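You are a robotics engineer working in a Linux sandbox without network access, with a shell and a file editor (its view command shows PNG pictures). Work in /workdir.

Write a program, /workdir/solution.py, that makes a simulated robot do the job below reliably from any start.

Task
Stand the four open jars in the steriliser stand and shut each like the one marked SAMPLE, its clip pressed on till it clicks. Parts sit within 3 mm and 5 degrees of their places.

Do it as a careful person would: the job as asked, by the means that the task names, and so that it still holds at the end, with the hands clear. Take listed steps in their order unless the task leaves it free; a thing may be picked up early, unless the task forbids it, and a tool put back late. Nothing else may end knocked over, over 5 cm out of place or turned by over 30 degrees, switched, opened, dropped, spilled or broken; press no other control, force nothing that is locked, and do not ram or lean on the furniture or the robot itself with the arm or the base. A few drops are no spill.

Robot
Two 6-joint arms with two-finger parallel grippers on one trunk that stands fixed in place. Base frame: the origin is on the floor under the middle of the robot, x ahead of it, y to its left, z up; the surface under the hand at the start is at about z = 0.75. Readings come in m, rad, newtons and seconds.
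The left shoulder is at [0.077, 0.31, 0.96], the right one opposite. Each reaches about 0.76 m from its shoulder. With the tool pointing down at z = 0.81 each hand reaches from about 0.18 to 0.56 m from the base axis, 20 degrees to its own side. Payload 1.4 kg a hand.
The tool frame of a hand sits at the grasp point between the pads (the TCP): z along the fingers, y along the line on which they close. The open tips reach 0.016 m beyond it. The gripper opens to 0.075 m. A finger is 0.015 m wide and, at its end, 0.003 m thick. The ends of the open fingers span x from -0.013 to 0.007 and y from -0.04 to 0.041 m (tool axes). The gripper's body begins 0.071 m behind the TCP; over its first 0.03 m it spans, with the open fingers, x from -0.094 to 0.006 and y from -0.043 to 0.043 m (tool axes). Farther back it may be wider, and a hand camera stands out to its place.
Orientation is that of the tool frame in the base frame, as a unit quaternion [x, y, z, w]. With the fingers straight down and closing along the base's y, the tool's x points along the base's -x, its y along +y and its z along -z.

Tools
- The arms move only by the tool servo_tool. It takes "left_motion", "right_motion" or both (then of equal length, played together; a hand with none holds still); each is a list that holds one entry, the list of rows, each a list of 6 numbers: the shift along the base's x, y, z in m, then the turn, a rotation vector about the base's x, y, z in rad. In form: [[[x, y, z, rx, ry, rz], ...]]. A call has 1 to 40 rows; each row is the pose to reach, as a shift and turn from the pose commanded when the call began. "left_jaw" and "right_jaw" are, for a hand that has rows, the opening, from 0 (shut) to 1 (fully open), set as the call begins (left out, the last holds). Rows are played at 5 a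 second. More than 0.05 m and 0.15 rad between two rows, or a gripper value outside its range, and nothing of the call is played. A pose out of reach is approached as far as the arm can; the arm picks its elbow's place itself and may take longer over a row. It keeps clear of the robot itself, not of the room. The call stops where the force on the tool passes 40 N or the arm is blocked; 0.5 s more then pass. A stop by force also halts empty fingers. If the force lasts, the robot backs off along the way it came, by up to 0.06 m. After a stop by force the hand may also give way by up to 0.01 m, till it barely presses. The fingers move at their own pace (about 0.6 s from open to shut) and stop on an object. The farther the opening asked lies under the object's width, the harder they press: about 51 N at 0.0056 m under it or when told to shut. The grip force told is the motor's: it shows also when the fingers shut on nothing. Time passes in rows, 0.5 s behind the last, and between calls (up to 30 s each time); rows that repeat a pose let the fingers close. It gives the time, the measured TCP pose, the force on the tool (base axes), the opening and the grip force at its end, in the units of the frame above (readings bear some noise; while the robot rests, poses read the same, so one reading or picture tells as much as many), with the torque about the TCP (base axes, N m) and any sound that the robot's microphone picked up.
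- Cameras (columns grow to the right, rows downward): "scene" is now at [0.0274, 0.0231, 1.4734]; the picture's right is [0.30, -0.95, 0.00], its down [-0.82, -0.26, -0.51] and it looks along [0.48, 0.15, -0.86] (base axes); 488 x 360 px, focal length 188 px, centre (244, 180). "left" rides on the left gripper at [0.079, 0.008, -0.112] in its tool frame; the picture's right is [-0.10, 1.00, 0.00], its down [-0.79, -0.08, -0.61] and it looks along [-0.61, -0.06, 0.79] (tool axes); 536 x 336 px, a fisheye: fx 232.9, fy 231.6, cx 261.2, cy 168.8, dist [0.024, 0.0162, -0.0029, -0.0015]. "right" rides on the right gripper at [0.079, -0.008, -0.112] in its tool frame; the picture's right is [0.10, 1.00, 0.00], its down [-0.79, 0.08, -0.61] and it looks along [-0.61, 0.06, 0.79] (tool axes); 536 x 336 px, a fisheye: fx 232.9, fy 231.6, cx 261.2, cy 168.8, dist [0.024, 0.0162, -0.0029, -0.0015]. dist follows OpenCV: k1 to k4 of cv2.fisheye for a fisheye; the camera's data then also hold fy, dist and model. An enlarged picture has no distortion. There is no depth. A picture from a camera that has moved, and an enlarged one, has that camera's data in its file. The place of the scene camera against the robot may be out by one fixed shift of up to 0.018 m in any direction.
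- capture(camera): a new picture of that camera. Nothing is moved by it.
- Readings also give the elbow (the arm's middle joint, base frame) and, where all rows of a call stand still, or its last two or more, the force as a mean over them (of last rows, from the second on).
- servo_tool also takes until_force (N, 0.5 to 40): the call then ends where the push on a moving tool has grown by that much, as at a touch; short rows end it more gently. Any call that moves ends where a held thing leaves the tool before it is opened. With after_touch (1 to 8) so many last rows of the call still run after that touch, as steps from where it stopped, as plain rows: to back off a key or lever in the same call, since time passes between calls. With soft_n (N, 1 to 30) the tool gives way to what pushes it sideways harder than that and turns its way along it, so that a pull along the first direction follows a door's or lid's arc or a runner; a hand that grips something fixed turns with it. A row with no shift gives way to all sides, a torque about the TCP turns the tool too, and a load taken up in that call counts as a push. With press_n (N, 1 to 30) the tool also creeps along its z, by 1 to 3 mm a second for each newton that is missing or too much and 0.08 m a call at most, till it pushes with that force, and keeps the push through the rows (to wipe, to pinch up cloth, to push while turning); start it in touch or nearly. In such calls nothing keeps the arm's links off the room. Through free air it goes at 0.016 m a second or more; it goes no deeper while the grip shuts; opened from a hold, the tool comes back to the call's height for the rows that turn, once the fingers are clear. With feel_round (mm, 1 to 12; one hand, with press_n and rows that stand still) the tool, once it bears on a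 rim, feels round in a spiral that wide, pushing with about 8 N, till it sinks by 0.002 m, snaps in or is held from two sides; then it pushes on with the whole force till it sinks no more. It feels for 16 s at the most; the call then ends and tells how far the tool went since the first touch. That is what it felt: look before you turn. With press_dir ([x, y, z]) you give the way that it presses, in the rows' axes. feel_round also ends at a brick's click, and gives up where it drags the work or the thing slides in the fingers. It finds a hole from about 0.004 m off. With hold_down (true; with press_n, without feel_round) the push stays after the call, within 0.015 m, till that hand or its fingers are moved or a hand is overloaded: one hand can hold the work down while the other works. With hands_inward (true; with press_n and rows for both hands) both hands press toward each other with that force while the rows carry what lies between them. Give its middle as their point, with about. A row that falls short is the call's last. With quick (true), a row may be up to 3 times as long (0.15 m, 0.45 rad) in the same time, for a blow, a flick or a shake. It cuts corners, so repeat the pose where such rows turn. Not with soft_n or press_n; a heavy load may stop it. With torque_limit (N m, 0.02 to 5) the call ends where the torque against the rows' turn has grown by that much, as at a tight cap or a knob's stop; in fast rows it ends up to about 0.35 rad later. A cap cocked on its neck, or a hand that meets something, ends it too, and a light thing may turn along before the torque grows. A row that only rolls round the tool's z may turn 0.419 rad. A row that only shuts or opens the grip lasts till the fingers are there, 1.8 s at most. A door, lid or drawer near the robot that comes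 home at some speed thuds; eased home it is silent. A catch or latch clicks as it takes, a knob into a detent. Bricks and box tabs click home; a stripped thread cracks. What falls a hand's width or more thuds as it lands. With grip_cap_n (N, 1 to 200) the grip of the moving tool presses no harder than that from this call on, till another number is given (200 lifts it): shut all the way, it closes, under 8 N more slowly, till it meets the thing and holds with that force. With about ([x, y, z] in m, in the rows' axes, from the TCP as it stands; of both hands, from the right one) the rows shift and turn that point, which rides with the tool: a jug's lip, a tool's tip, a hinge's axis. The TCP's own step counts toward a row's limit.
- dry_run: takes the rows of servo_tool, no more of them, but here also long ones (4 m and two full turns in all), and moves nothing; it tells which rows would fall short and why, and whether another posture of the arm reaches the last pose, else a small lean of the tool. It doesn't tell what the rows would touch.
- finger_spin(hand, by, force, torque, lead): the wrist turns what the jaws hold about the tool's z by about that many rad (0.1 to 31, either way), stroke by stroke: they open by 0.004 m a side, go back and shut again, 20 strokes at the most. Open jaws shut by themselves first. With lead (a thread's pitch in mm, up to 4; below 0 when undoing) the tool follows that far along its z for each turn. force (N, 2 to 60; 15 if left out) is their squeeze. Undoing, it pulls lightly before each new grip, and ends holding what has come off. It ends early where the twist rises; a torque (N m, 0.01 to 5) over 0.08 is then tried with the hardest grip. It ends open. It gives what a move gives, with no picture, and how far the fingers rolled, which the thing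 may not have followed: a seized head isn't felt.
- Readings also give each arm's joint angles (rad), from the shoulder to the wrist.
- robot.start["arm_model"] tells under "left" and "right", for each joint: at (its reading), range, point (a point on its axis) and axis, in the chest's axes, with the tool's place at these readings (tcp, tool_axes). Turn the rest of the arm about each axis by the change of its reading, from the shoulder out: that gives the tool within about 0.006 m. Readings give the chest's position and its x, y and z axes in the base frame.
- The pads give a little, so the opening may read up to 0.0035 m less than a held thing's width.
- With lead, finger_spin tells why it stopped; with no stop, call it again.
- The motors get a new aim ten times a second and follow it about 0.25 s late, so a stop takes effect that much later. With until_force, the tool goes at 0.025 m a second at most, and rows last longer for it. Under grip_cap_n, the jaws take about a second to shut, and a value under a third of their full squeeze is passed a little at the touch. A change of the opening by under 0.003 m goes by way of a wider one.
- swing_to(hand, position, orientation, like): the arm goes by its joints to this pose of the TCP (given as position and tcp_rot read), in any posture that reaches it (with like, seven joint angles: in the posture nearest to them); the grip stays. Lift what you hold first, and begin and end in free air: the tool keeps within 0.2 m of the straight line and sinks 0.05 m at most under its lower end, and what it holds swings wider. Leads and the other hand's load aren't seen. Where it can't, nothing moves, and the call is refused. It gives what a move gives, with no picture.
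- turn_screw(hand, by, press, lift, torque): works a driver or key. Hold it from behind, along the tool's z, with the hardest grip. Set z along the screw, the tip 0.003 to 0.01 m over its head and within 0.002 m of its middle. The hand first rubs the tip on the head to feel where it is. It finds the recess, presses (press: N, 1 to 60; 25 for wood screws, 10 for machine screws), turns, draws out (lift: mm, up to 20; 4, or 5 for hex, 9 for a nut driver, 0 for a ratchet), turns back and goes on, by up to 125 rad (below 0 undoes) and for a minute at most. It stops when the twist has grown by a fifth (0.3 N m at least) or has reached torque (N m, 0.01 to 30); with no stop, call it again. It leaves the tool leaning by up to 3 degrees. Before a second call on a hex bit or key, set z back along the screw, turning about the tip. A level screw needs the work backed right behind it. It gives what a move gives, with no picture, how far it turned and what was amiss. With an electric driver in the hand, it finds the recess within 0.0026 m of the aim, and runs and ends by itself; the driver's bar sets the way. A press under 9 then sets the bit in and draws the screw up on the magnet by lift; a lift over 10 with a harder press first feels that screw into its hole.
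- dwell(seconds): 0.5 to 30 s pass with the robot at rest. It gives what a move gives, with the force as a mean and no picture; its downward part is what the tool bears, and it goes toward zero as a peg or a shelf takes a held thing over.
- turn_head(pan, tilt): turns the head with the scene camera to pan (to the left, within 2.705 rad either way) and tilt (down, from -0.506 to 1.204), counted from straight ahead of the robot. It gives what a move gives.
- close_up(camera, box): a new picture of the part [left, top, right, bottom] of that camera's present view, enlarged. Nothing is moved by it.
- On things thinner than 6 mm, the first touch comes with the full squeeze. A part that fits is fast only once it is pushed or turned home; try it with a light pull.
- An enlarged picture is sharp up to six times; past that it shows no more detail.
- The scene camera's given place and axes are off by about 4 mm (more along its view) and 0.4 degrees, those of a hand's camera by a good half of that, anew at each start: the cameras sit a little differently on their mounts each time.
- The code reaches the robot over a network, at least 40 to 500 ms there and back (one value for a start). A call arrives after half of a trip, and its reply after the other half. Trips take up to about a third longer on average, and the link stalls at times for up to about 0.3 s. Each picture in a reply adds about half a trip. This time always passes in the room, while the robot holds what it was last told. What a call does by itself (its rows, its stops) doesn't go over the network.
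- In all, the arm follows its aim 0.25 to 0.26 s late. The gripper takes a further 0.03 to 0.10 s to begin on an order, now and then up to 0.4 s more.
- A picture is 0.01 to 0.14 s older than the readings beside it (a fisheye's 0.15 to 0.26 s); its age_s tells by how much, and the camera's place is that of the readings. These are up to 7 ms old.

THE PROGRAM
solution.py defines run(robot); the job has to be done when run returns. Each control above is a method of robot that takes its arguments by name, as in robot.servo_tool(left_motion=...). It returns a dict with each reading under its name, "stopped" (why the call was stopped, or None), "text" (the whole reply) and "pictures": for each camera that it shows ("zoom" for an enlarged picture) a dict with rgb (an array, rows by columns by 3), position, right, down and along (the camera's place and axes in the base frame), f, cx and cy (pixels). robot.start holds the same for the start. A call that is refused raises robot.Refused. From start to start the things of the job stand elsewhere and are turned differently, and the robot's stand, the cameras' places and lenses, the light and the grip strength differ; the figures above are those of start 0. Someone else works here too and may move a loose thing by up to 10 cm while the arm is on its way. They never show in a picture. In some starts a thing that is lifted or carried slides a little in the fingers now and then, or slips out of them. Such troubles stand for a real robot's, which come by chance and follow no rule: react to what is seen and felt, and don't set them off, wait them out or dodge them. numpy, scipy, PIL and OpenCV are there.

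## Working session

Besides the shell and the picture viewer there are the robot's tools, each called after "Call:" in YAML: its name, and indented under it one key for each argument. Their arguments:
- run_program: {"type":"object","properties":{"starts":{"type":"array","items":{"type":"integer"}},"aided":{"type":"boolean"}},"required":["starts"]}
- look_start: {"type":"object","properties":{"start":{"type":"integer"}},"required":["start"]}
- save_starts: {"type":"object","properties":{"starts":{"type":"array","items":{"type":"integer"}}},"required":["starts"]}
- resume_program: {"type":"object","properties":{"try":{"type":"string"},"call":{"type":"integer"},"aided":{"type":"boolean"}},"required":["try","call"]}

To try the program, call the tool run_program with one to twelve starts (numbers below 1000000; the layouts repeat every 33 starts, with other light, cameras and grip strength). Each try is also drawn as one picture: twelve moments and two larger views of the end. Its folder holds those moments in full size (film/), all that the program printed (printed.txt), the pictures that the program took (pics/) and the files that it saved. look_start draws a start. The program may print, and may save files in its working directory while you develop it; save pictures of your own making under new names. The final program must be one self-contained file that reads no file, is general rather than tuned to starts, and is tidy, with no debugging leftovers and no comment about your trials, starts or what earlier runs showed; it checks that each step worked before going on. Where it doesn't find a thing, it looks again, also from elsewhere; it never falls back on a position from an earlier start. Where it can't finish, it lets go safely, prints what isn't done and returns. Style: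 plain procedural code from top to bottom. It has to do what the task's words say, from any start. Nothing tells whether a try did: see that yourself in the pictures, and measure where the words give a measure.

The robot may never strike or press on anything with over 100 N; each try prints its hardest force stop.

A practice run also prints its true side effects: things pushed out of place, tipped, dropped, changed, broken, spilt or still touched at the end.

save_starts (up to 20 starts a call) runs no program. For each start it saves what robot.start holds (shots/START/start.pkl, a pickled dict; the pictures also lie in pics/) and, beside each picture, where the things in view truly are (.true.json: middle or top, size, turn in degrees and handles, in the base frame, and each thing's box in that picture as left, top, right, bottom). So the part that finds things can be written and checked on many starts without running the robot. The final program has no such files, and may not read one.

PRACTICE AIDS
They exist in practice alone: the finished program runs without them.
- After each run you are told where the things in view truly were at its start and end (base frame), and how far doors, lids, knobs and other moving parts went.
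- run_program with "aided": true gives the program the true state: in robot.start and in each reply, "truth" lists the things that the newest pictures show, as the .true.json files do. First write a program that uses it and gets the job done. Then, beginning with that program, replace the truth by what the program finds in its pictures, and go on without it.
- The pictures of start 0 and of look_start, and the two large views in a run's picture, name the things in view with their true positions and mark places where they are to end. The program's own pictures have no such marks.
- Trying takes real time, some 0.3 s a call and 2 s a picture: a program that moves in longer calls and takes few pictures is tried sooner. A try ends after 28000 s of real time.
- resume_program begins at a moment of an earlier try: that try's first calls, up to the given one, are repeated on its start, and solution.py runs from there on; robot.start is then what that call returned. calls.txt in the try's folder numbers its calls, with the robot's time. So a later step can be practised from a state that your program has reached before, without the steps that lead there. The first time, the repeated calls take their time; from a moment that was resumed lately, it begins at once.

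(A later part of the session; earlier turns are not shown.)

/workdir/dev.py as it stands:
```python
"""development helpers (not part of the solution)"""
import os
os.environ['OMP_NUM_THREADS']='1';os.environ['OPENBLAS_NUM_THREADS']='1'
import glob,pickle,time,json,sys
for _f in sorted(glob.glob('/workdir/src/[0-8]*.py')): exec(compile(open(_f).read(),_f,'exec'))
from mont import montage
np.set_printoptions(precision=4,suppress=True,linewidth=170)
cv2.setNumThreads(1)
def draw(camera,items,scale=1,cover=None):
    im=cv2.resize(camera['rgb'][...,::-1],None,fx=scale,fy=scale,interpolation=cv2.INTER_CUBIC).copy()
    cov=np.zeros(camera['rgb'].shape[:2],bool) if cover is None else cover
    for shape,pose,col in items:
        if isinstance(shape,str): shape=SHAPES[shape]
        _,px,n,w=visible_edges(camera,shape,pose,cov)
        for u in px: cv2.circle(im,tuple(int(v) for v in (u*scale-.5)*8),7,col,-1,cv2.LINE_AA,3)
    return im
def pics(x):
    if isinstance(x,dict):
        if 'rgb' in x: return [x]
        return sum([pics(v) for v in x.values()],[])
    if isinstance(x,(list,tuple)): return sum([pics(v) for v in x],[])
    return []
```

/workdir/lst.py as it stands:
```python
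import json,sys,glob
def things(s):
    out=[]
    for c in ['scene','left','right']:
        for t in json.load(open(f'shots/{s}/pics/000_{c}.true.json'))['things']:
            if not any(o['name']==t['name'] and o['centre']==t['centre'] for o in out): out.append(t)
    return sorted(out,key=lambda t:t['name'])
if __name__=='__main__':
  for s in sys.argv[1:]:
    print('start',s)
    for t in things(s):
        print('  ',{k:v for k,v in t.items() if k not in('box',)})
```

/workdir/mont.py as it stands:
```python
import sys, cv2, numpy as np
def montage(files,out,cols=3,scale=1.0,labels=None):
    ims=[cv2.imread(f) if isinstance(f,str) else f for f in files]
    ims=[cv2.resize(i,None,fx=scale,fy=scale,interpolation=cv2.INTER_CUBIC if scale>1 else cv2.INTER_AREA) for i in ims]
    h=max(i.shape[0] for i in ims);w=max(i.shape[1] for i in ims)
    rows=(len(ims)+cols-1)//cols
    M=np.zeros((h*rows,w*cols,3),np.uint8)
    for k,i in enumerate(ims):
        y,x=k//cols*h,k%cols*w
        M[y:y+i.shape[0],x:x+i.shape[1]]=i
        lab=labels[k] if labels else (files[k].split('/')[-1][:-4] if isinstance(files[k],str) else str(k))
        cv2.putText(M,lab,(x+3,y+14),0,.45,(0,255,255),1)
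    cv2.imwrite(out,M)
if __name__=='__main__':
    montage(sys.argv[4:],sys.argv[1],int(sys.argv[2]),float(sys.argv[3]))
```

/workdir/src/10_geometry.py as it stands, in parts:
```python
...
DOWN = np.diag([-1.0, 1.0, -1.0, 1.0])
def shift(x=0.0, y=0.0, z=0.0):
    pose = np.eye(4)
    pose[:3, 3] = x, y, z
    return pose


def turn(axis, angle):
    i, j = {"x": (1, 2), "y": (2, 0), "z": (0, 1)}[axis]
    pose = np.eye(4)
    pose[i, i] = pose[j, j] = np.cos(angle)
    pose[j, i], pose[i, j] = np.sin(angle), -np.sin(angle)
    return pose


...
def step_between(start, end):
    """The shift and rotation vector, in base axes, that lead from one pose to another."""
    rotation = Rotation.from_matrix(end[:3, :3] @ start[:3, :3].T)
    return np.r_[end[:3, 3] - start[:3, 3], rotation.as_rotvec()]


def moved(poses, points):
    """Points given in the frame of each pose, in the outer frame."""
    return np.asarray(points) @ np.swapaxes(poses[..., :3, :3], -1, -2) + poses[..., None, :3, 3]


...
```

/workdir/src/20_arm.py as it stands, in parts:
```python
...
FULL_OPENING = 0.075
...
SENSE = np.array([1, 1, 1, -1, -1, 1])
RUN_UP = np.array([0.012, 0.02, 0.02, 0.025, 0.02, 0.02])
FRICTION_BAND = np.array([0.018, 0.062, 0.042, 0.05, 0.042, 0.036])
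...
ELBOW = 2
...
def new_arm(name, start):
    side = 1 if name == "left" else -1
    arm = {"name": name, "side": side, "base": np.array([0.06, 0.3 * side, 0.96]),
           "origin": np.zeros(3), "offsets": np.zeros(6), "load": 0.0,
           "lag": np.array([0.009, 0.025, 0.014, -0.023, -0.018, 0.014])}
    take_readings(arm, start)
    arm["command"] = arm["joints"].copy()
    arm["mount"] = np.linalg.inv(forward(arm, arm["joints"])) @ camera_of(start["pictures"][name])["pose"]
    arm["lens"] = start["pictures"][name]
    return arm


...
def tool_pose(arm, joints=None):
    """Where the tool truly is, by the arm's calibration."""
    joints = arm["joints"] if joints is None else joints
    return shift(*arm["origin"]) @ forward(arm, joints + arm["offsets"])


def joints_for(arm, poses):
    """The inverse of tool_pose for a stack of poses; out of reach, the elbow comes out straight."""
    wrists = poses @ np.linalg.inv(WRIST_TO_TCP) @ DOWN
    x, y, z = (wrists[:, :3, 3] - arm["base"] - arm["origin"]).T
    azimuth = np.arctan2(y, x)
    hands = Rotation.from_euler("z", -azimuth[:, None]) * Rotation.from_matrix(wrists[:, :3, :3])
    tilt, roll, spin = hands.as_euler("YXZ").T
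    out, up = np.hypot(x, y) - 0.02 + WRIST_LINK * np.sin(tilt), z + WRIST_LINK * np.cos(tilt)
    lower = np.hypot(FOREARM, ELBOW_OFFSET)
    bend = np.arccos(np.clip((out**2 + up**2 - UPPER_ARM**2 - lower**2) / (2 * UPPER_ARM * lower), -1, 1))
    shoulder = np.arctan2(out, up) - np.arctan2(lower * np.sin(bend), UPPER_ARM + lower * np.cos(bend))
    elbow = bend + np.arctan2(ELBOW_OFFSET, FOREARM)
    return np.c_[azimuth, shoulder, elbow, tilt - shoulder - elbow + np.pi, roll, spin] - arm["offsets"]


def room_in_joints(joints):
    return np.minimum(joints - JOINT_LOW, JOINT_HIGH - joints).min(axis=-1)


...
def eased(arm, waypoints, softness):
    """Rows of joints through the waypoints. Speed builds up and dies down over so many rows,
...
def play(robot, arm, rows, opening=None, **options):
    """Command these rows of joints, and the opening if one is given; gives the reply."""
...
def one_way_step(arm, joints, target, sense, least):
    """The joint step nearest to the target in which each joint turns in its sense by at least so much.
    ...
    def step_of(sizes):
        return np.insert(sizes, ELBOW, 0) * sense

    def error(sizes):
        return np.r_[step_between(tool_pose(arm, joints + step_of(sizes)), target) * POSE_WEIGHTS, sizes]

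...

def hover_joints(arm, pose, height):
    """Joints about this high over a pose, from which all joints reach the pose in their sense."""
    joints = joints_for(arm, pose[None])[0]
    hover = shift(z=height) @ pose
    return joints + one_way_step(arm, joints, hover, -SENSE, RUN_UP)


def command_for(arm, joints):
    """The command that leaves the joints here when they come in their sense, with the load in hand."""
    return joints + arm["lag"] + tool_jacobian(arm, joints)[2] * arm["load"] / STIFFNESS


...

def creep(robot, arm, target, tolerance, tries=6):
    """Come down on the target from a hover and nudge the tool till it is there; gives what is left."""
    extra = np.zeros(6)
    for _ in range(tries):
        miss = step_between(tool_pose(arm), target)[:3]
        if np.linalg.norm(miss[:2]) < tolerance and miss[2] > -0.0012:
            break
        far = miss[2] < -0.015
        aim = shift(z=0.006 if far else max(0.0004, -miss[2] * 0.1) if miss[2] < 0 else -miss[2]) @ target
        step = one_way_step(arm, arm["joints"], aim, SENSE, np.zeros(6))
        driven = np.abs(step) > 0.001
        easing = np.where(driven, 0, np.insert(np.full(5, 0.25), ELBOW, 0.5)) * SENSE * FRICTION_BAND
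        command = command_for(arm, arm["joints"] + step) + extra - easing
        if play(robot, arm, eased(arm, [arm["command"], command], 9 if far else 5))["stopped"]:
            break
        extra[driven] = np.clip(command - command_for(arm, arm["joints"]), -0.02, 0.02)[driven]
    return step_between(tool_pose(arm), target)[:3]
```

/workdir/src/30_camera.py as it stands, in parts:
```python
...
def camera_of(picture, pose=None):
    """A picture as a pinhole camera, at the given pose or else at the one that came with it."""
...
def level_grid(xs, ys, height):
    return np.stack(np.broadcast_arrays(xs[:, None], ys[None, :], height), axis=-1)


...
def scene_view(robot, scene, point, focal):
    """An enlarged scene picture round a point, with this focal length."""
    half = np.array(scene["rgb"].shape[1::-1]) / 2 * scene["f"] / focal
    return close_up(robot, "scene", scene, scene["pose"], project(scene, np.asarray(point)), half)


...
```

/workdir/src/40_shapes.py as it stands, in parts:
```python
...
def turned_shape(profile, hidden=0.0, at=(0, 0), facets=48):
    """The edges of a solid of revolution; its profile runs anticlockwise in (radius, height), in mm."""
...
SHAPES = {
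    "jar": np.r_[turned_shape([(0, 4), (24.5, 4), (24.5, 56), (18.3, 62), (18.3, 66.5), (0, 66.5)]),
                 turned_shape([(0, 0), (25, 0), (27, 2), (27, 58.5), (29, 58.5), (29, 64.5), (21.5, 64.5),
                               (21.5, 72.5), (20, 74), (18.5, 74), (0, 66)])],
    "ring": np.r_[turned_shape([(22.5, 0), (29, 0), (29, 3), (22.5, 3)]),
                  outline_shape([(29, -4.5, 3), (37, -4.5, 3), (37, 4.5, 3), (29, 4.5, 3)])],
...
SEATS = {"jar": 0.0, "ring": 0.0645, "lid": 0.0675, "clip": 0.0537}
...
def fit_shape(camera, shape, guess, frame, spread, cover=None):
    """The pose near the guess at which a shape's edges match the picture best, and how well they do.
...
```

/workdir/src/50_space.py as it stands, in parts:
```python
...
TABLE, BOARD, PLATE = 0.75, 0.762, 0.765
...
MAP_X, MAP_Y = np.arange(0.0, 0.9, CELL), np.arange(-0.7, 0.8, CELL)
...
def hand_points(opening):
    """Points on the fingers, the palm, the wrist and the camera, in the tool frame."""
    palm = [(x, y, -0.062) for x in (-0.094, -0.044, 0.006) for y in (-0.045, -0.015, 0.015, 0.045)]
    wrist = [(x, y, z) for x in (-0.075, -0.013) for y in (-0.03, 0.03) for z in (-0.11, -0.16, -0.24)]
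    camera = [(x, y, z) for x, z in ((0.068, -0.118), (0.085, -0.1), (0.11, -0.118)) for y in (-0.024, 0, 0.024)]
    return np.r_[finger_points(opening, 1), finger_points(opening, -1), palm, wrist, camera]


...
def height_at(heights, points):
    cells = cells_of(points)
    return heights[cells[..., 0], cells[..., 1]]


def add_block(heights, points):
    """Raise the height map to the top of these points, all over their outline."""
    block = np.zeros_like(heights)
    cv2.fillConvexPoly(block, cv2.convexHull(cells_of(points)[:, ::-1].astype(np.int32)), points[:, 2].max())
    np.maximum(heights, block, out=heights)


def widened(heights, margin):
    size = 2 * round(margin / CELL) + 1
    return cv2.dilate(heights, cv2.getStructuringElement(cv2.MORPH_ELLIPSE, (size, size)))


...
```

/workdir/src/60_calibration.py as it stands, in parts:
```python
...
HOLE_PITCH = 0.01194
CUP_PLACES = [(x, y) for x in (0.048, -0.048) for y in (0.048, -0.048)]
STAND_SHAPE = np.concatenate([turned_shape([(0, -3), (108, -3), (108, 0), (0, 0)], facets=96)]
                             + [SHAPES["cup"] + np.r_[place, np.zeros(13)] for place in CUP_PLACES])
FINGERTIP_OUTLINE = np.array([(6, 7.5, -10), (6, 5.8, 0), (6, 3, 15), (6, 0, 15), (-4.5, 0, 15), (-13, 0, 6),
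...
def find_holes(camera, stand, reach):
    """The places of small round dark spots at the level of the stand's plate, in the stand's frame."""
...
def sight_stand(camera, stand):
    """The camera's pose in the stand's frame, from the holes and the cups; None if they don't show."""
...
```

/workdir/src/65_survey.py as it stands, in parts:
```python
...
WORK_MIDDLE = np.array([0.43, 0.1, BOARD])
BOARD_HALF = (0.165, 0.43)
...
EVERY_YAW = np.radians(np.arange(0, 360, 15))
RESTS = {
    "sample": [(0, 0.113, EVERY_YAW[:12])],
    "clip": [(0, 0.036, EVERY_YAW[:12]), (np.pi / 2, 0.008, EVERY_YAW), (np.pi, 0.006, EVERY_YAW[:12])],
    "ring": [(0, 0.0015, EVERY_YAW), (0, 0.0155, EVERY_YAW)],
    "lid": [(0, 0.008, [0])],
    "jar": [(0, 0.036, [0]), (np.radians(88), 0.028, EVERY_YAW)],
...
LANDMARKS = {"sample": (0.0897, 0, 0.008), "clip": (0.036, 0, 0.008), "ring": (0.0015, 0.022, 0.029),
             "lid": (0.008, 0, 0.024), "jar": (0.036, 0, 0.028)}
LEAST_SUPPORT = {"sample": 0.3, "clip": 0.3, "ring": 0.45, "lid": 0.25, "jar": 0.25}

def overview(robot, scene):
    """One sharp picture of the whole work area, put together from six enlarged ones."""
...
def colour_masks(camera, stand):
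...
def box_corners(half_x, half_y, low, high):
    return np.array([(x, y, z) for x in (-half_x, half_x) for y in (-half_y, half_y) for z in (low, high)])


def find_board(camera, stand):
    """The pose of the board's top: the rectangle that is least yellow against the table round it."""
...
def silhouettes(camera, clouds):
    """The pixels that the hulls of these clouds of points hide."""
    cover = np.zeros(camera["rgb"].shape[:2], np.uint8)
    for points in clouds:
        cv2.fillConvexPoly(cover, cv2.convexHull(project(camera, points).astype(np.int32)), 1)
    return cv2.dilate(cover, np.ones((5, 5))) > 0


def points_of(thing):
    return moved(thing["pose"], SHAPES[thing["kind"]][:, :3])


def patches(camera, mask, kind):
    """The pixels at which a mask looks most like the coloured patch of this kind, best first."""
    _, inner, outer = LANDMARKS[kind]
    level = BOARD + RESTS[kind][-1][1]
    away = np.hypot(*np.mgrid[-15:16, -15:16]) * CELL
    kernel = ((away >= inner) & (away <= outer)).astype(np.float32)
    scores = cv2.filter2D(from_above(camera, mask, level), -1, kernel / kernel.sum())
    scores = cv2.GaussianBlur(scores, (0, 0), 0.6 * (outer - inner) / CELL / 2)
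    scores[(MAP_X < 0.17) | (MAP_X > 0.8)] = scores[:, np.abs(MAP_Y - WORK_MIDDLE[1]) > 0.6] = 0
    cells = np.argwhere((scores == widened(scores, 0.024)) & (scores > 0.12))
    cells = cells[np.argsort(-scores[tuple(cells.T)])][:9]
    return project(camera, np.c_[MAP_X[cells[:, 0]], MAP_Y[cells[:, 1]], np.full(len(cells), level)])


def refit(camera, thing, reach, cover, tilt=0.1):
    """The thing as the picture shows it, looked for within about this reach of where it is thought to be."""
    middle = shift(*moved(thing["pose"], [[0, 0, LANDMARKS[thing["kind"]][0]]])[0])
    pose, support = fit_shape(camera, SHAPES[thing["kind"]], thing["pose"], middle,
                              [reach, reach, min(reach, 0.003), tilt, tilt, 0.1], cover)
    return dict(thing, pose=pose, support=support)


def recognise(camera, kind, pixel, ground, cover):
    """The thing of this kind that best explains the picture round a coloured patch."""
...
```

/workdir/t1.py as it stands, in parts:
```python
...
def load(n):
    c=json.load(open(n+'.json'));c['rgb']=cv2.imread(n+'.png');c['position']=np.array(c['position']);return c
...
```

```bash
cd /workdir && python3 - <<'E'
p='src/20_arm.py';s=open(p).read()
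s=s.replace('''"origin": np.zeros(3), "offsets": np.zeros(6), "load": 0.0,''','''"origin": np.zeros(3), "offsets": np.zeros(6), "load": 0.0, "tip": np.eye(4),''')
s=s.replace('''def joints_for(arm, poses):''','''def tip_pose(arm, joints=None):
    """Where the part in the fingers is, or the tool if they are empty."""
    return tool_pose(arm, joints) @ arm["tip"]


def joints_for(arm, poses):''')
s=s.replace('''step_between(tool_pose(arm, joints + step_of(sizes)), target)''','''step_between(tip_pose(arm, joints + step_of(sizes)), target)''')
a=s.index('def hover_joints');b=s.index('def command_for')
s=s[:a]+'''def hover_joints(arm, target, height):
    """Joints about this high over a target, from which all joints reach it in their sense."""
    joints = joints_for(arm, (target @ np.linalg.inv(arm["tip"]))[None])[0]
    return joints + one_way_step(arm, joints, shift(z=height) @ target, -SENSE, RUN_UP)


'''+s[b:]
a=s.index('def creep')
s=s[:a]+'''def creep(robot, arm, target, tolerance, tries=6):
    """Come down on the target from a hover and nudge the tip till it is there; gives what is left."""
    extra = np.zeros(6)
    for _ in range(tries):
        miss = step_between(tip_pose(arm), target)[:3]
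        if np.linalg.norm(miss[:2]) < tolerance and miss[2] > -0.0012:
            break
        far = miss[2] < -0.015
        aim = shift(z=0.006 if far else max(0.0004, -miss[2] * 0.1) if miss[2] < 0 else -miss[2]) @ target
        step = one_way_step(arm, arm["joints"], aim, SENSE, np.zeros(6))
        driven = np.abs(step) > 0.001
        easing = np.where(driven, 0, np.insert(np.full(5, 0.25), ELBOW, 0.5)) * SENSE * FRICTION_BAND
        command = command_for(arm, arm["joints"] + step) + extra - easing
        if play(robot, arm, eased(arm, [arm["command"], command], 9 if far else 5))["stopped"]:
            break
        extra[driven] = np.clip(command - command_for(arm, arm["joints"]), -0.02, 0.02)[driven]
    return step_between(tip_pose(arm), target)[:3]


def rise(robot, arm, height):
    """Go straight up, after taking up the friction of the joints that turn back."""
    step = one_way_step(arm, arm["joints"], shift(z=height) @ tip_pose(arm), -SENSE, np.zeros(6))
    taut = command_for(arm, arm["joints"]) - SENSE * FRICTION_BAND * np.where(np.abs(step) > 0.002, 0.8, 0.5)
    play(robot, arm, eased(arm, [arm["command"], taut], 2) + eased(arm, [taut, taut + step], 5))


def set_jaws(robot, arm, opening, **options):
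    """Open or shut the fingers where they are; gives the reply."""
    return play(robot, arm, [arm["command"]] * 5, opening, **options)


'''
open(p,'w').write(s)

p='src/65_survey.py';s=open(p).read()
s=s.replace("(MAP_X > 0.8)","(MAP_X > 0.765)")
s=s.replace('LEAST_SUPPORT = {"sample": 0.3, "clip": 0.3, "ring": 0.45, "lid": 0.25, "jar": 0.25}','LEAST_SUPPORT = {"sample": 0.38, "clip": 0.5, "ring": 0.62, "lid": 0.35, "jar": 0.5}')
s=s.replace("min(reach, 0.003), tilt","reach * 0.7, tilt")
s+='''

def rough_stand(camera):
    """A first guess at the stand's pose, from where the picture shows a regular grid of holes."""
    spots = find_holes(camera, shift(*WORK_MIDDLE[:2], PLATE), 0.33)
    if len(spots) < 30:
        return None
    distances, neighbours = cKDTree(spots).query(spots, 3)
    regular = (np.abs(distances[:, 1:] / HOLE_PITCH - 1) < 0.15).all(axis=1)
    if regular.sum() < 15:
        return None
    links = (spots[neighbours[regular, 1]] - spots[regular]) @ [1, 1j]
    return shift(*WORK_MIDDLE[:2] + np.median(spots[regular], axis=0), PLATE) @ turn("z", np.angle((links**4).sum()) / 4)


def level(pose, height):
    """The pose set upright at this height."""
    return shift(*pose[:2, 3], height) @ turn("z", np.arctan2(pose[1, 0], pose[0, 0]))


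def first_look(robot):
    """The scene camera, the stand and the board, placed so that they agree; None if the stand doesn't show."""
    for pan in (0.0, 0.3, -0.3):
        robot.turn_head(pan=pan, tilt=1.03)
        scene = camera_of(robot.capture(camera="scene")["pictures"]["scene"])
        view = overview(robot, scene)
        stand = rough_stand(view)
        seen = None if stand is None else sight_stand(scene_view(robot, scene, stand[:3, 3], 1100), stand)
        if seen is not None:
            stand = level(scene["pose"] @ np.linalg.inv(seen), PLATE)
            scene["pose"] = view["pose"] = stand @ seen
            world = {"scene": scene, "stand": stand, "board": find_board(view, stand), "fixtures": [],
                     "things": [], "stacks": [[] for _ in CUP_PLACES]}
            find_things(world, view)
            return world
    return None


def ground_of(world):
    """The height map of the table, the board and the stand's plate."""
    heights = np.full((len(MAP_X), len(MAP_Y)), TABLE, np.float32)
    add_block(heights, moved(world["board"], box_corners(*BOARD_HALF, 0, 0)))
    add_block(heights, moved(world["stand"], PLATE_SHAPE[:, :3]))
    return heights


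def heights_of(world, without=None):
    """The height map of everything that is known, but for one thing."""
    heights = ground_of(world)
    blocks = [box_corners(0.16, 0.4, 0, 0.92), *world["fixtures"]]
    for quarter in range(4):
        corner = world["stand"] @ turn("z", quarter * np.pi / 2)
        blocks += [moved(corner @ shift(*CUP_PLACES[0]), SHAPES["cup"][:, :3]),
                   moved(corner @ shift(x=0.103), box_corners(0.003, 0.023, 0, 0.04))]
    blocks += [points_of(thing) for thing in sum(world["stacks"], world["things"]) if thing is not without]
    for block in blocks:
        add_block(heights, block)
    return heights


def wanted(world, kind):
    """How many things of this kind are still to be found."""
    known = sum(thing["kind"] == kind for thing in sum(world["stacks"], world["things"]))
    return (1 if kind == "sample" else len(CUP_PLACES)) - known


def note_fixtures(world):
    """Take the block under the sample and the rack under a row of rings into the height map."""
    for thing in world["things"]:
        if thing["kind"] == "sample" and "noted" not in thing:
            thing["noted"] = True
            world["fixtures"].append(moved(shift(*thing["pose"][:2, 3]), box_corners(0.042, 0.042, BOARD, 0.786)))
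    racked = [thing["pose"][:3, 3] for thing in world["things"] if thing["kind"] == "ring" and "noted" not in thing
              and thing["pose"][2, 3] > BOARD + 0.007]
    if len(racked) > 2 and "rack" not in world:
        world["rack"] = shift(*np.median(racked, axis=0) - world["board"][:3, 3]) @ world["board"]
        world["rack"][2, 3] = BOARD
        world["fixtures"].append(moved(world["rack"], box_corners(0.15, 0.018, 0, 0.014)))


def find_things(world, camera, hidden=()):
    """Add to the world the things that it lacks and the picture shows."""
    masks, ground = colour_masks(camera, world["stand"]), ground_of(world)
    for kind in RESTS:
        for _ in range(wanted(world, kind) > 0):
            known = sum(world["stacks"], world["things"])
            cover = silhouettes(camera, [*hidden, *map(points_of, known)])
            mask = masks[kind] & ~cover & ~silhouettes(camera, world["fixtures"] if kind == "jar" else [])
            found = [recognise(camera, kind, pixel, ground, cover) for pixel in patches(camera, mask, kind)]
            for thing in sorted(found, key=lambda thing: -thing["support"]):
                apart = all(np.linalg.norm(landmark(thing) - landmark(other)) > 0.025
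                            for other in world["things"] if other["kind"] == kind)
                if wanted(world, kind) > 0 and thing["support"] > LEAST_SUPPORT[kind] and apart:
                    world["things"].append(thing)
        note_fixtures(world)


'''
s=s.replace('''def patches(camera''','''def landmark(thing):
    return moved(thing["pose"], [[0, 0, LANDMARKS[thing["kind"]][0]]])[0]


def patches(camera''')
s=s.replace('''    middle = shift(*moved(thing["pose"], [[0, 0, LANDMARKS[thing["kind"]][0]]])[0])
    pose, support = fit_shape(camera, SHAPES[thing["kind"]], thing["pose"], middle,''','''    pose, support = fit_shape(camera, SHAPES[thing["kind"]], thing["pose"], shift(*landmark(thing)),''')
s=s.replace("        for _ in range(wanted(world, kind) > 0):","        if wanted(world, kind) > 0:")
open(p,'w').write(s)
p='src/60_calibration.py';s=open(p).read()
s=s.replace('''STAND_SHAPE = np.concatenate([turned_shape([(0, -3), (108, -3), (108, 0), (0, 0)], facets=96)]
                             + [SHAPES["cup"] + np.r_[place, np.zeros(13)] for place in CUP_PLACES])''','''PLATE_SHAPE = turned_shape([(0, -3), (108, -3), (108, 0), (0, 0)], facets=96)
STAND_SHAPE = np.concatenate([PLATE_SHAPE] + [SHAPES["cup"] + np.r_[place, np.zeros(13)] for place in CUP_PLACES])''')
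open(p,'w').write(s)
E
cat > src/70_plan.py <<'E'
# ---------------------------------------------------------------- choosing holds

HOVER = 0.04
EXTRA_MOVE = 4.0


def holds(height, depth, width, leans, spins=EVERY_YAW, cost=0.0):
    """Ways to hold a part: the fingers meet it at this height and this far beyond the TCP.
    Each has the tool's pose in the part's frame for all the spins that come to the same."""
    return [{"height": height, "width": width, "cost": cost, "opening": min(width + 0.02, FULL_OPENING),
             "tools": np.array([shift(z=height) @ turn("z", spin) @ turn("y", -lean) @ DOWN @ shift(z=-depth)
                                for spin in spins])}
            for lean in np.radians(leans)]


HOLDS = {
    "jar": holds(0.0605, 0.007, 0.058, range(-20, 66, 5)) + holds(0.036, 0.004, 0.054, range(-140, 141, 10), cost=1),
    "ring": holds(0.0015, 0.011, 0.058, range(-20, 51, 5)),
    "lid": holds(0.0095, 0.010, 0.058, range(-30, 56, 5)),
    "clip": (holds(0.0385, 0.010, 0.016, range(-30, 66, 5), (0, np.pi))
             + holds(0.037, 0.010, 0.015, range(-30, 66, 5), (np.pi / 2, -np.pi / 2), cost=0.5)
             + holds(0.018, 0.008, 0.0634, range(-180, 180, 10), (0, np.pi), cost=2)),
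}


def margins_of(heights):
    """The height map widened by the room that a hand must have, and by the room that it should have."""
    return widened(heights, 0.004), widened(heights, 0.014)


def tool_costs(arm, tools, opening, margins):
    """How awkward each pose of the tool is; infinite where it is out of reach or the hand would hit something."""
    costs = np.full(len(tools), np.inf)
    chosen = np.flatnonzero((tools[:, 2, 2] < -0.4) & (np.linalg.norm(tools[:, :2, 3] - arm["base"][:2], axis=1) < 0.75))
    if len(chosen) == 0:
        return costs
    joints = joints_for(arm, tools[chosen])
    room = np.minimum(room_in_joints(joints), room_in_joints(joints_for(arm, shift(z=HOVER) @ tools[chosen])))
    chosen, joints, room = chosen[room > 0.06], joints[room > 0.06], room[room > 0.06]
    hand = np.r_[hand_points(opening), np.outer([0.3, 0.5, 0.7], arm["mount"][:3, 3])]
    points = moved(tools[chosen], hand)
    tight, loose = (points[..., 2] - height_at(heights, points) for heights in margins)
    cramped = (loose < np.clip(-hand[:, 2] * 0.2, -0.001, 0.012)).any(axis=1)
    lean = np.arccos(np.clip(-tools[chosen, 2, 2], -1, 1))
    awkward = (lean / 0.6)**2 + (joints[:, 4] / 0.7)**2 + (joints[:, 5] / 1.3)**2 + np.maximum(0.25 - room, 0) * 10
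    costs[chosen] = np.where(tight[:, :-3].min(axis=1) > -0.001, awkward + 3 * cramped, np.inf)
    return costs


def hold_costs(arm, kind, hold, poses, margins):
    """The cost of a hold at each of these poses of a part, for each of its spins."""
    tools = poses[:, None] @ hold["tools"]
    return tool_costs(arm, tools.reshape(-1, 4, 4), hold["opening"], margins).reshape(len(poses), -1)


def cost_table(arms, kind, poses, margins):
    """The least cost for each of these poses of a part (rows) with each arm and hold (columns)."""
    return np.array([hold_costs(arm, kind, hold, poses, margins).min(axis=1) + hold["cost"] / 2
                     for arm in arms for hold in HOLDS[kind]]).T


def resting_poses(world, thing, heights):
    """Poses on free spots of the board in which a part can wait for another hold or the other hand."""
    kind = thing["kind"]
    spots = moved(world["board"], level_grid(np.arange(-0.12, 0.13, 0.03), np.arange(-0.36, 0.37, 0.03), 0.0))
    spots = spots.reshape(-1, 3)
    spots = spots[height_at(widened(heights, 0.05), spots) < BOARD + 0.001]
    rests = RESTS[kind][:2 if thing["pose"][2, 2] < 0.7 and kind in ("jar", "clip") else 1]
    return np.array([shift(*spot) @ shift(z=height) @ turn("z", yaw) @ turn("y", tilt) @ shift(z=-LANDMARKS[kind][0])
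                     for tilt, height, yaws in rests for yaw in (yaws[:1] if kind == "ring" else yaws)
                     for spot in spots]).reshape(-1, 4, 4)


def plan_move(arms, world, thing, goals, detours):
    """The first move on the cheapest way of a thing to one of the goals, by way of so many rests at most."""
    kind, heights = thing["kind"], heights_of(world, without=thing)
    margins = margins_of(heights)
    rests = resting_poses(world, thing, heights) if detours else goals[:0]
    poses = np.r_[goals, rests]
    table = cost_table(arms, kind, np.r_[poses, thing["pose"][None]], margins)
    table, taking = table[:-1], table[-1]
    onward = np.r_[np.zeros(len(goals)), np.full(len(rests), np.inf)]
    for _ in range(detours):
        onward[len(goals):] = (table[len(goals):] + (table + onward[:, None]).min(axis=0)).min(axis=1) + EXTRA_MOVE
    totals = taking + table + onward[:, None]
    row, column = np.unravel_index(np.argmin(totals), totals.shape)
    arm, hold = divmod(column, len(HOLDS[kind]))
    return {"cost": totals[row, column], "thing": thing, "arm": arms[arm], "hold": HOLDS[kind][hold],
            "goal": poses[row], "final": row < len(goals)}


E
cat > t21.py <<'E'
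# planner over the true layouts
from dev import *
from lst import things as truth
S=pickle.load(open('pics/surveys.pkl','rb'))
def mk(s):
    st=pickle.load(open(f'shots/{s}/start.pkl','rb'));arms=[new_arm(n,st) for n in ('left','right')]
    T=truth(s);t=[t for t in T if 'stand' in t['name']][0]
    stand=shift(*t['centre'][:2],PLATE)@turn('z',np.radians((t['yaw']+45)%90-45))
    R=np.array([t['centre'] for t in T if 'rubber' in t['name']]);b=R.mean(0)-[.011,.365,0]
    w={'stand':stand,'board':shift(b[0],b[1],BOARD),'fixtures':[],'things':[],'stacks':[[] for _ in range(4)]}
    for t in T:
        for k,n,m in (('jar','ratat',.037),('ring','rubber',.0015),('lid','lid',.0075),('clip','clip',.021)):
            if n in t['name']:
                tl=np.radians(t['tilt']);yaw=turn('z',np.radians(t['yaw']-(90 if k=='clip' else 0)))
                if k=='jar' and tl>1: Rm=turn('y',tl)
                elif k=='clip' and tl>1: Rm=yaw@turn('y',tl)
                else: Rm=turn('y',tl if t['centre'][0]>b[0] else -tl)@yaw
                w['things'].append({'kind':k,'pose':shift(*t['centre'])@Rm@shift(z=-m)})
    w['things'].append({'kind':'sample','pose':shift(b[0]+.12,b[1]-.39,.786)})
    note_fixtures(w);return arms,w
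for s in [int(a) for a in sys.argv[1:]] or range(33):
    arms,w=mk(s);t0=time.time();o=''
    cups=[w['stand']@shift(*p) for p in CUP_PLACES]
    order=np.argsort([-min(np.linalg.norm(c[:2,3]-a['base'][:2]) for a in arms) for c in cups])
    for kind in SEATS:
        o+=' '+kind[0].upper()+':'
        for i in order:
            cand=[t for t in w['things'] if t['kind']==kind]
            goals=np.array([cups[i]@shift(z=SEATS[kind])@turn('z',y) for y in (EVERY_YAW[:12] if kind=='clip' else [0])])
            for it in range(5):
                if not cand: break
                m=min([plan_move(arms,w,t,goals,0) for t in cand],key=lambda m:m['cost'])
                if m['cost']>7: m=min([plan_move(arms,w,t,goals,3) for t in cand],key=lambda m:m['cost'])
                if not np.isfinite(m['cost']): o+='FAIL(%s)'%','.join('%d/%d'%(t['pose'][0,3]*100,t['pose'][1,3]*100) for t in cand);break
                th=m['thing'];th['pose']=m['goal'];tz=m['hold']['tools'][0]
                o+='%s%d%s'%(m['arm']['name'][0].upper(),round(np.degrees(np.arctan2(tz[0,2],-tz[2,2]))) if abs(tz[1,2])<1e-6 else round(np.degrees(np.arctan2(tz[1,2],-tz[2,2]))),'(%.0f) '%m['cost'] if m['final'] else '>')
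                if m['final']:
                    w['things']=[t for t in w['things'] if t is not th];w['stacks'][i].append(th);break
    print(s,o,'%.0fs'%(time.time()-t0),flush=True)
E
(python3 t21.py 0 2 4 6 8 10 12 14 16 18 20 22 24 26 28 30 32 > /tmp/a.txt &  python3 t21.py 1 3 5 7 9 11 13 15 17 19 21 23 25 27 29 31 > /tmp/b.txt; wait); sort -n /tmp/a.txt /tmp/b.txt
```

```text
0  J:L10(0) L5(0) L0(0) L30(2)  R:L10(3) L5(3) L0(3) L20(4)  L:L10(3) L35(5) R20(5) R40(9)  C:L15(1) R45>L10(0) FAIL(63/7)FAIL(63/7) 14s
1  J:L30(2) L20(1) L10(0) L55(9)  R:L30(5) L20(4) L10(3) L5(3)  L:L30(5) L20(4) R15(3) FAIL(69/-2) C:R35(2) R45(4) R55(10)  5s
2  J:L10(0) L5(0) L30(2) L120>L60(4)  R:L10(3) L5(3) L0(3) L20(4)  L:L10(3) L5(3) L20(4) L35(5)  C:L15(1) L40(3) R45(4)  6s
3  J:L5(0) L15(0) L-5(0) L-5(0)  R:L5(3) L0(3) L0(3) L0(3)  L:L10(3) L20(4) R15(3) R25(4)  C:R25(1) L30(2) R35(2)  2s
4  J:L20(1) L10(0) R5(0) L35(2)  R:L20(4) L10(3) L5(3) L0(3)  L:R25(4) R35(5) R40(6) L-5(7)  C:L20(1) R35(3) FAIL(64/-18)FAIL(64/-18) 8s
5  J:L30(2) L20(1) L10(0) L45(4)  R:L30(5) L20(4) L10(3) L5(3)  L:L30(5) L25(4) R15(3) L40(6)  C:R35(3) R45(3) R40(3)  2s
6  J:L15(1) L0(1) L30(2) L110>L60(4)  R:L20(4) L10(3) L5(3) L-5(3)  L:R10(3) L10(3) R0(4) L-20(6)  C:R20(0) R25(2) R20(2)  7s
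7  J:L20(1) L15(0) L40(3) L40(3)  R:L20(4) L15(3) L5(3) L30(5)  L:L20(4) L15(3) L10(3) L30(5)  C:L20(2) L40(6) R50(5)  2s
8  J:L10(0) L5(0) L0(0) L25(1)  R:L10(3) L5(3) L0(3) L20(4)  L:L10(3) L5(3) L15(3) R45(5)  C:L15(2) L35(2) FAIL(64/3)FAIL(64/3) 5s
9  J:L25(1) L15(0) L20(1) L45(3)  R:L25(4) L15(3) L10(3) L0(3)  L:L25(4) L20(4) R25(4) R35(5)  C:L25(1) FAIL(66/1,66/14)FAIL(66/1,66/14)FAIL(66/1,66/14) 12s
10  J:L20(1) L10(0) L40(3) L130>R55(4)  R:L20(4) L10(3) L5(3) L20(4)  L:R20(4) L25(4) R10(3) R35(5)  C:R25(2) R45(5) R55(5)  6s
11  J:L20(1) L15(0) L40(3) FAIL(68/14) R:L20(4) L15(3) L5(3) L30(2)  L:L20(4) L15(3) L5(3) L40(3)  C:L20(1) L30(2) R35(3)  5s
12  J:L30(2) L25(1) L10(0) L50(4)  R:L30(5) L25(4) L10(3) L40(6)  L:L30(5) L25(4) L15(4) FAIL(73/-15) C:L30(2) FAIL(74/4,71/14)FAIL(74/4,71/14)FAIL(74/4,71/14) 10s
13  J:R35(3) L35(2) R20(1) L50(3)  R:L45(6) L35(5) L30(5) L20(4)  L:R40(6) L35(6) R20(4) R30(5)  C:R40(3) L40(3) R20(1)  2s
14  J:L20(1) L15(0) L25(1) L40(3)  R:L20(4) L15(3) L5(3) L25(4)  L:L20(4) L15(3) L5(3) FAIL(69/2) C:L20(1) L30(2) FAIL(70/-3)FAIL(70/-3) 5s
15  J:L10(0) L5(0) L0(0) L15(0)  R:L10(3) L5(3) L0(3) L25(4)  L:L10(3) L5(3) L15(3) L20(4)  C:L40(4) L50(7) R45(3)  2s
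16  J:R10(0) L10(0) L10(0) L-5(0)  R:L25(4) L10(3) L10(3) L-5(3)  L:R15(3) R25(4) R-25(5) R-15(8)  C:R15(0) R25(2) R15(2)  2s
17  J:L10(0) L5(0) L0(0) L15(0)  R:L15(3) L5(3) L0(3) L-5(3)  L:R15(3) R25(4) R5(4) R-25(6)  C:R15(0) L10(1) R50(6)  2s
18  J:L5(0) L0(0) L-5(0) L5(0)  R:L5(3) L0(3) L0(3) L0(3)  L:L10(3) L0(3) R10(3) L25(4)  C:R25(2) L0(4) R-10(3)  2s
19  J:L10(0) L5(0) L0(0) L0(0)  R:L10(3) L5(3) L0(3) L15(3)  L:L15(3) L20(4) R15(5) R40(5)  C:L25(1) L30(2) R20(1)  2s
20  J:L30(2) L20(1) L10(0) L40(3)  R:L30(5) L20(4) L15(3) L20(4)  L:L30(5) L20(4) R15(3) R30(5)  C:R30(2) R45(4) R45(4)  2s
21  J:L5(0) L0(0) L5(0) L-5(0)  R:L5(3) L0(3) L0(3) L-5(3)  L:R5(3) L10(3) L20(4) R-20(5)  C:R10(0) L5(1) R15(1)  2s
22  J:L10(0) L5(0) L0(0) L10(0)  R:L10(3) L5(3) L0(3) L-5(3)  L:L10(3) L5(3) R30(4) R-25(6)  C:R15(0) R30(2) R50(4)  2s
23  J:L10(0) L5(0) L-5(0) L110>L60(4)  R:L10(3) L5(3) L0(3) L-5(3)  L:L15(3) L20(4) R5(3) R15(4)  C:R15(1) R30(2) FAIL(54/-25)FAIL(54/-25) 12s
24  J:L20(1) L10(0) L5(0) L30(2)  R:L20(4) L10(3) L5(3) L0(3)  L:L20(4) L25(4) R10(3) R20(4)  C:R20(2) L10(1) R30(3)  2s
25  J:L5(0) L5(0) L0(0) L5(0)  R:L10(3) L5(3) L0(3) L25(4)  L:L10(3) L5(4) L20(4) L40(9)  C:L10(0) L10(1) FAIL(63/9)FAIL(63/9) 5s
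26  J:L20(1) L15(0) L5(0) L40(3)  R:L25(4) L15(3) L5(3) L30(5)  L:L25(4) L20(4) L25(4) L35(5)  C:L45(3) L50(5) FAIL(70/5)FAIL(70/5) 5s
27  J:L15(0) L5(0) L0(0) L25(1)  R:L15(3) L10(3) L0(3) L0(3)  L:L15(3) L10(3) R15(4) R35(5)  C:L15(1) L40(3) FAIL(60/11)FAIL(60/11) 5s
28  J:L5(0) L-5(0) L-5(0) L110>L55(4)  R:L5(3) L0(3) L0(3) L0(3)  L:L15(3) L20(4) R-25(6) R30(8)  C:R25(1) L30(2) R30(2)  7s
29  J:L20(1) L10(0) L5(0) L20(1)  R:L20(4) L10(3) L5(3) L0(3)  L:L20(4) L20(4) R10(3) R45(6)  C:L20(1) L40(2) R10(0)  2s
30  J:L0(0) L0(0) L-5(0) L10(0)  R:L0(3) L0(3) L-5(3) L15(3)  L:L0(3) L10(3) L10(3) L40(6)  C:L5(1) L10(1) L20(2)  2s
31  J:L20(1) L10(0) L5(0) L120>L65(4)  R:L20(4) L10(3) L5(3) L0(3)  L:L20(4) L40(6) R25(7) R35(8)  C:R25(1) L25(2) R10(1)  8s
32  J:L5(0) L-5(0) L20(1) L25(1)  R:L5(3) L0(3) L0(3) L10(3)  L:L5(3) L25(4) R20(8) FAIL(21/-15) C:L25(1) R45(4) R15(1)  4s
```

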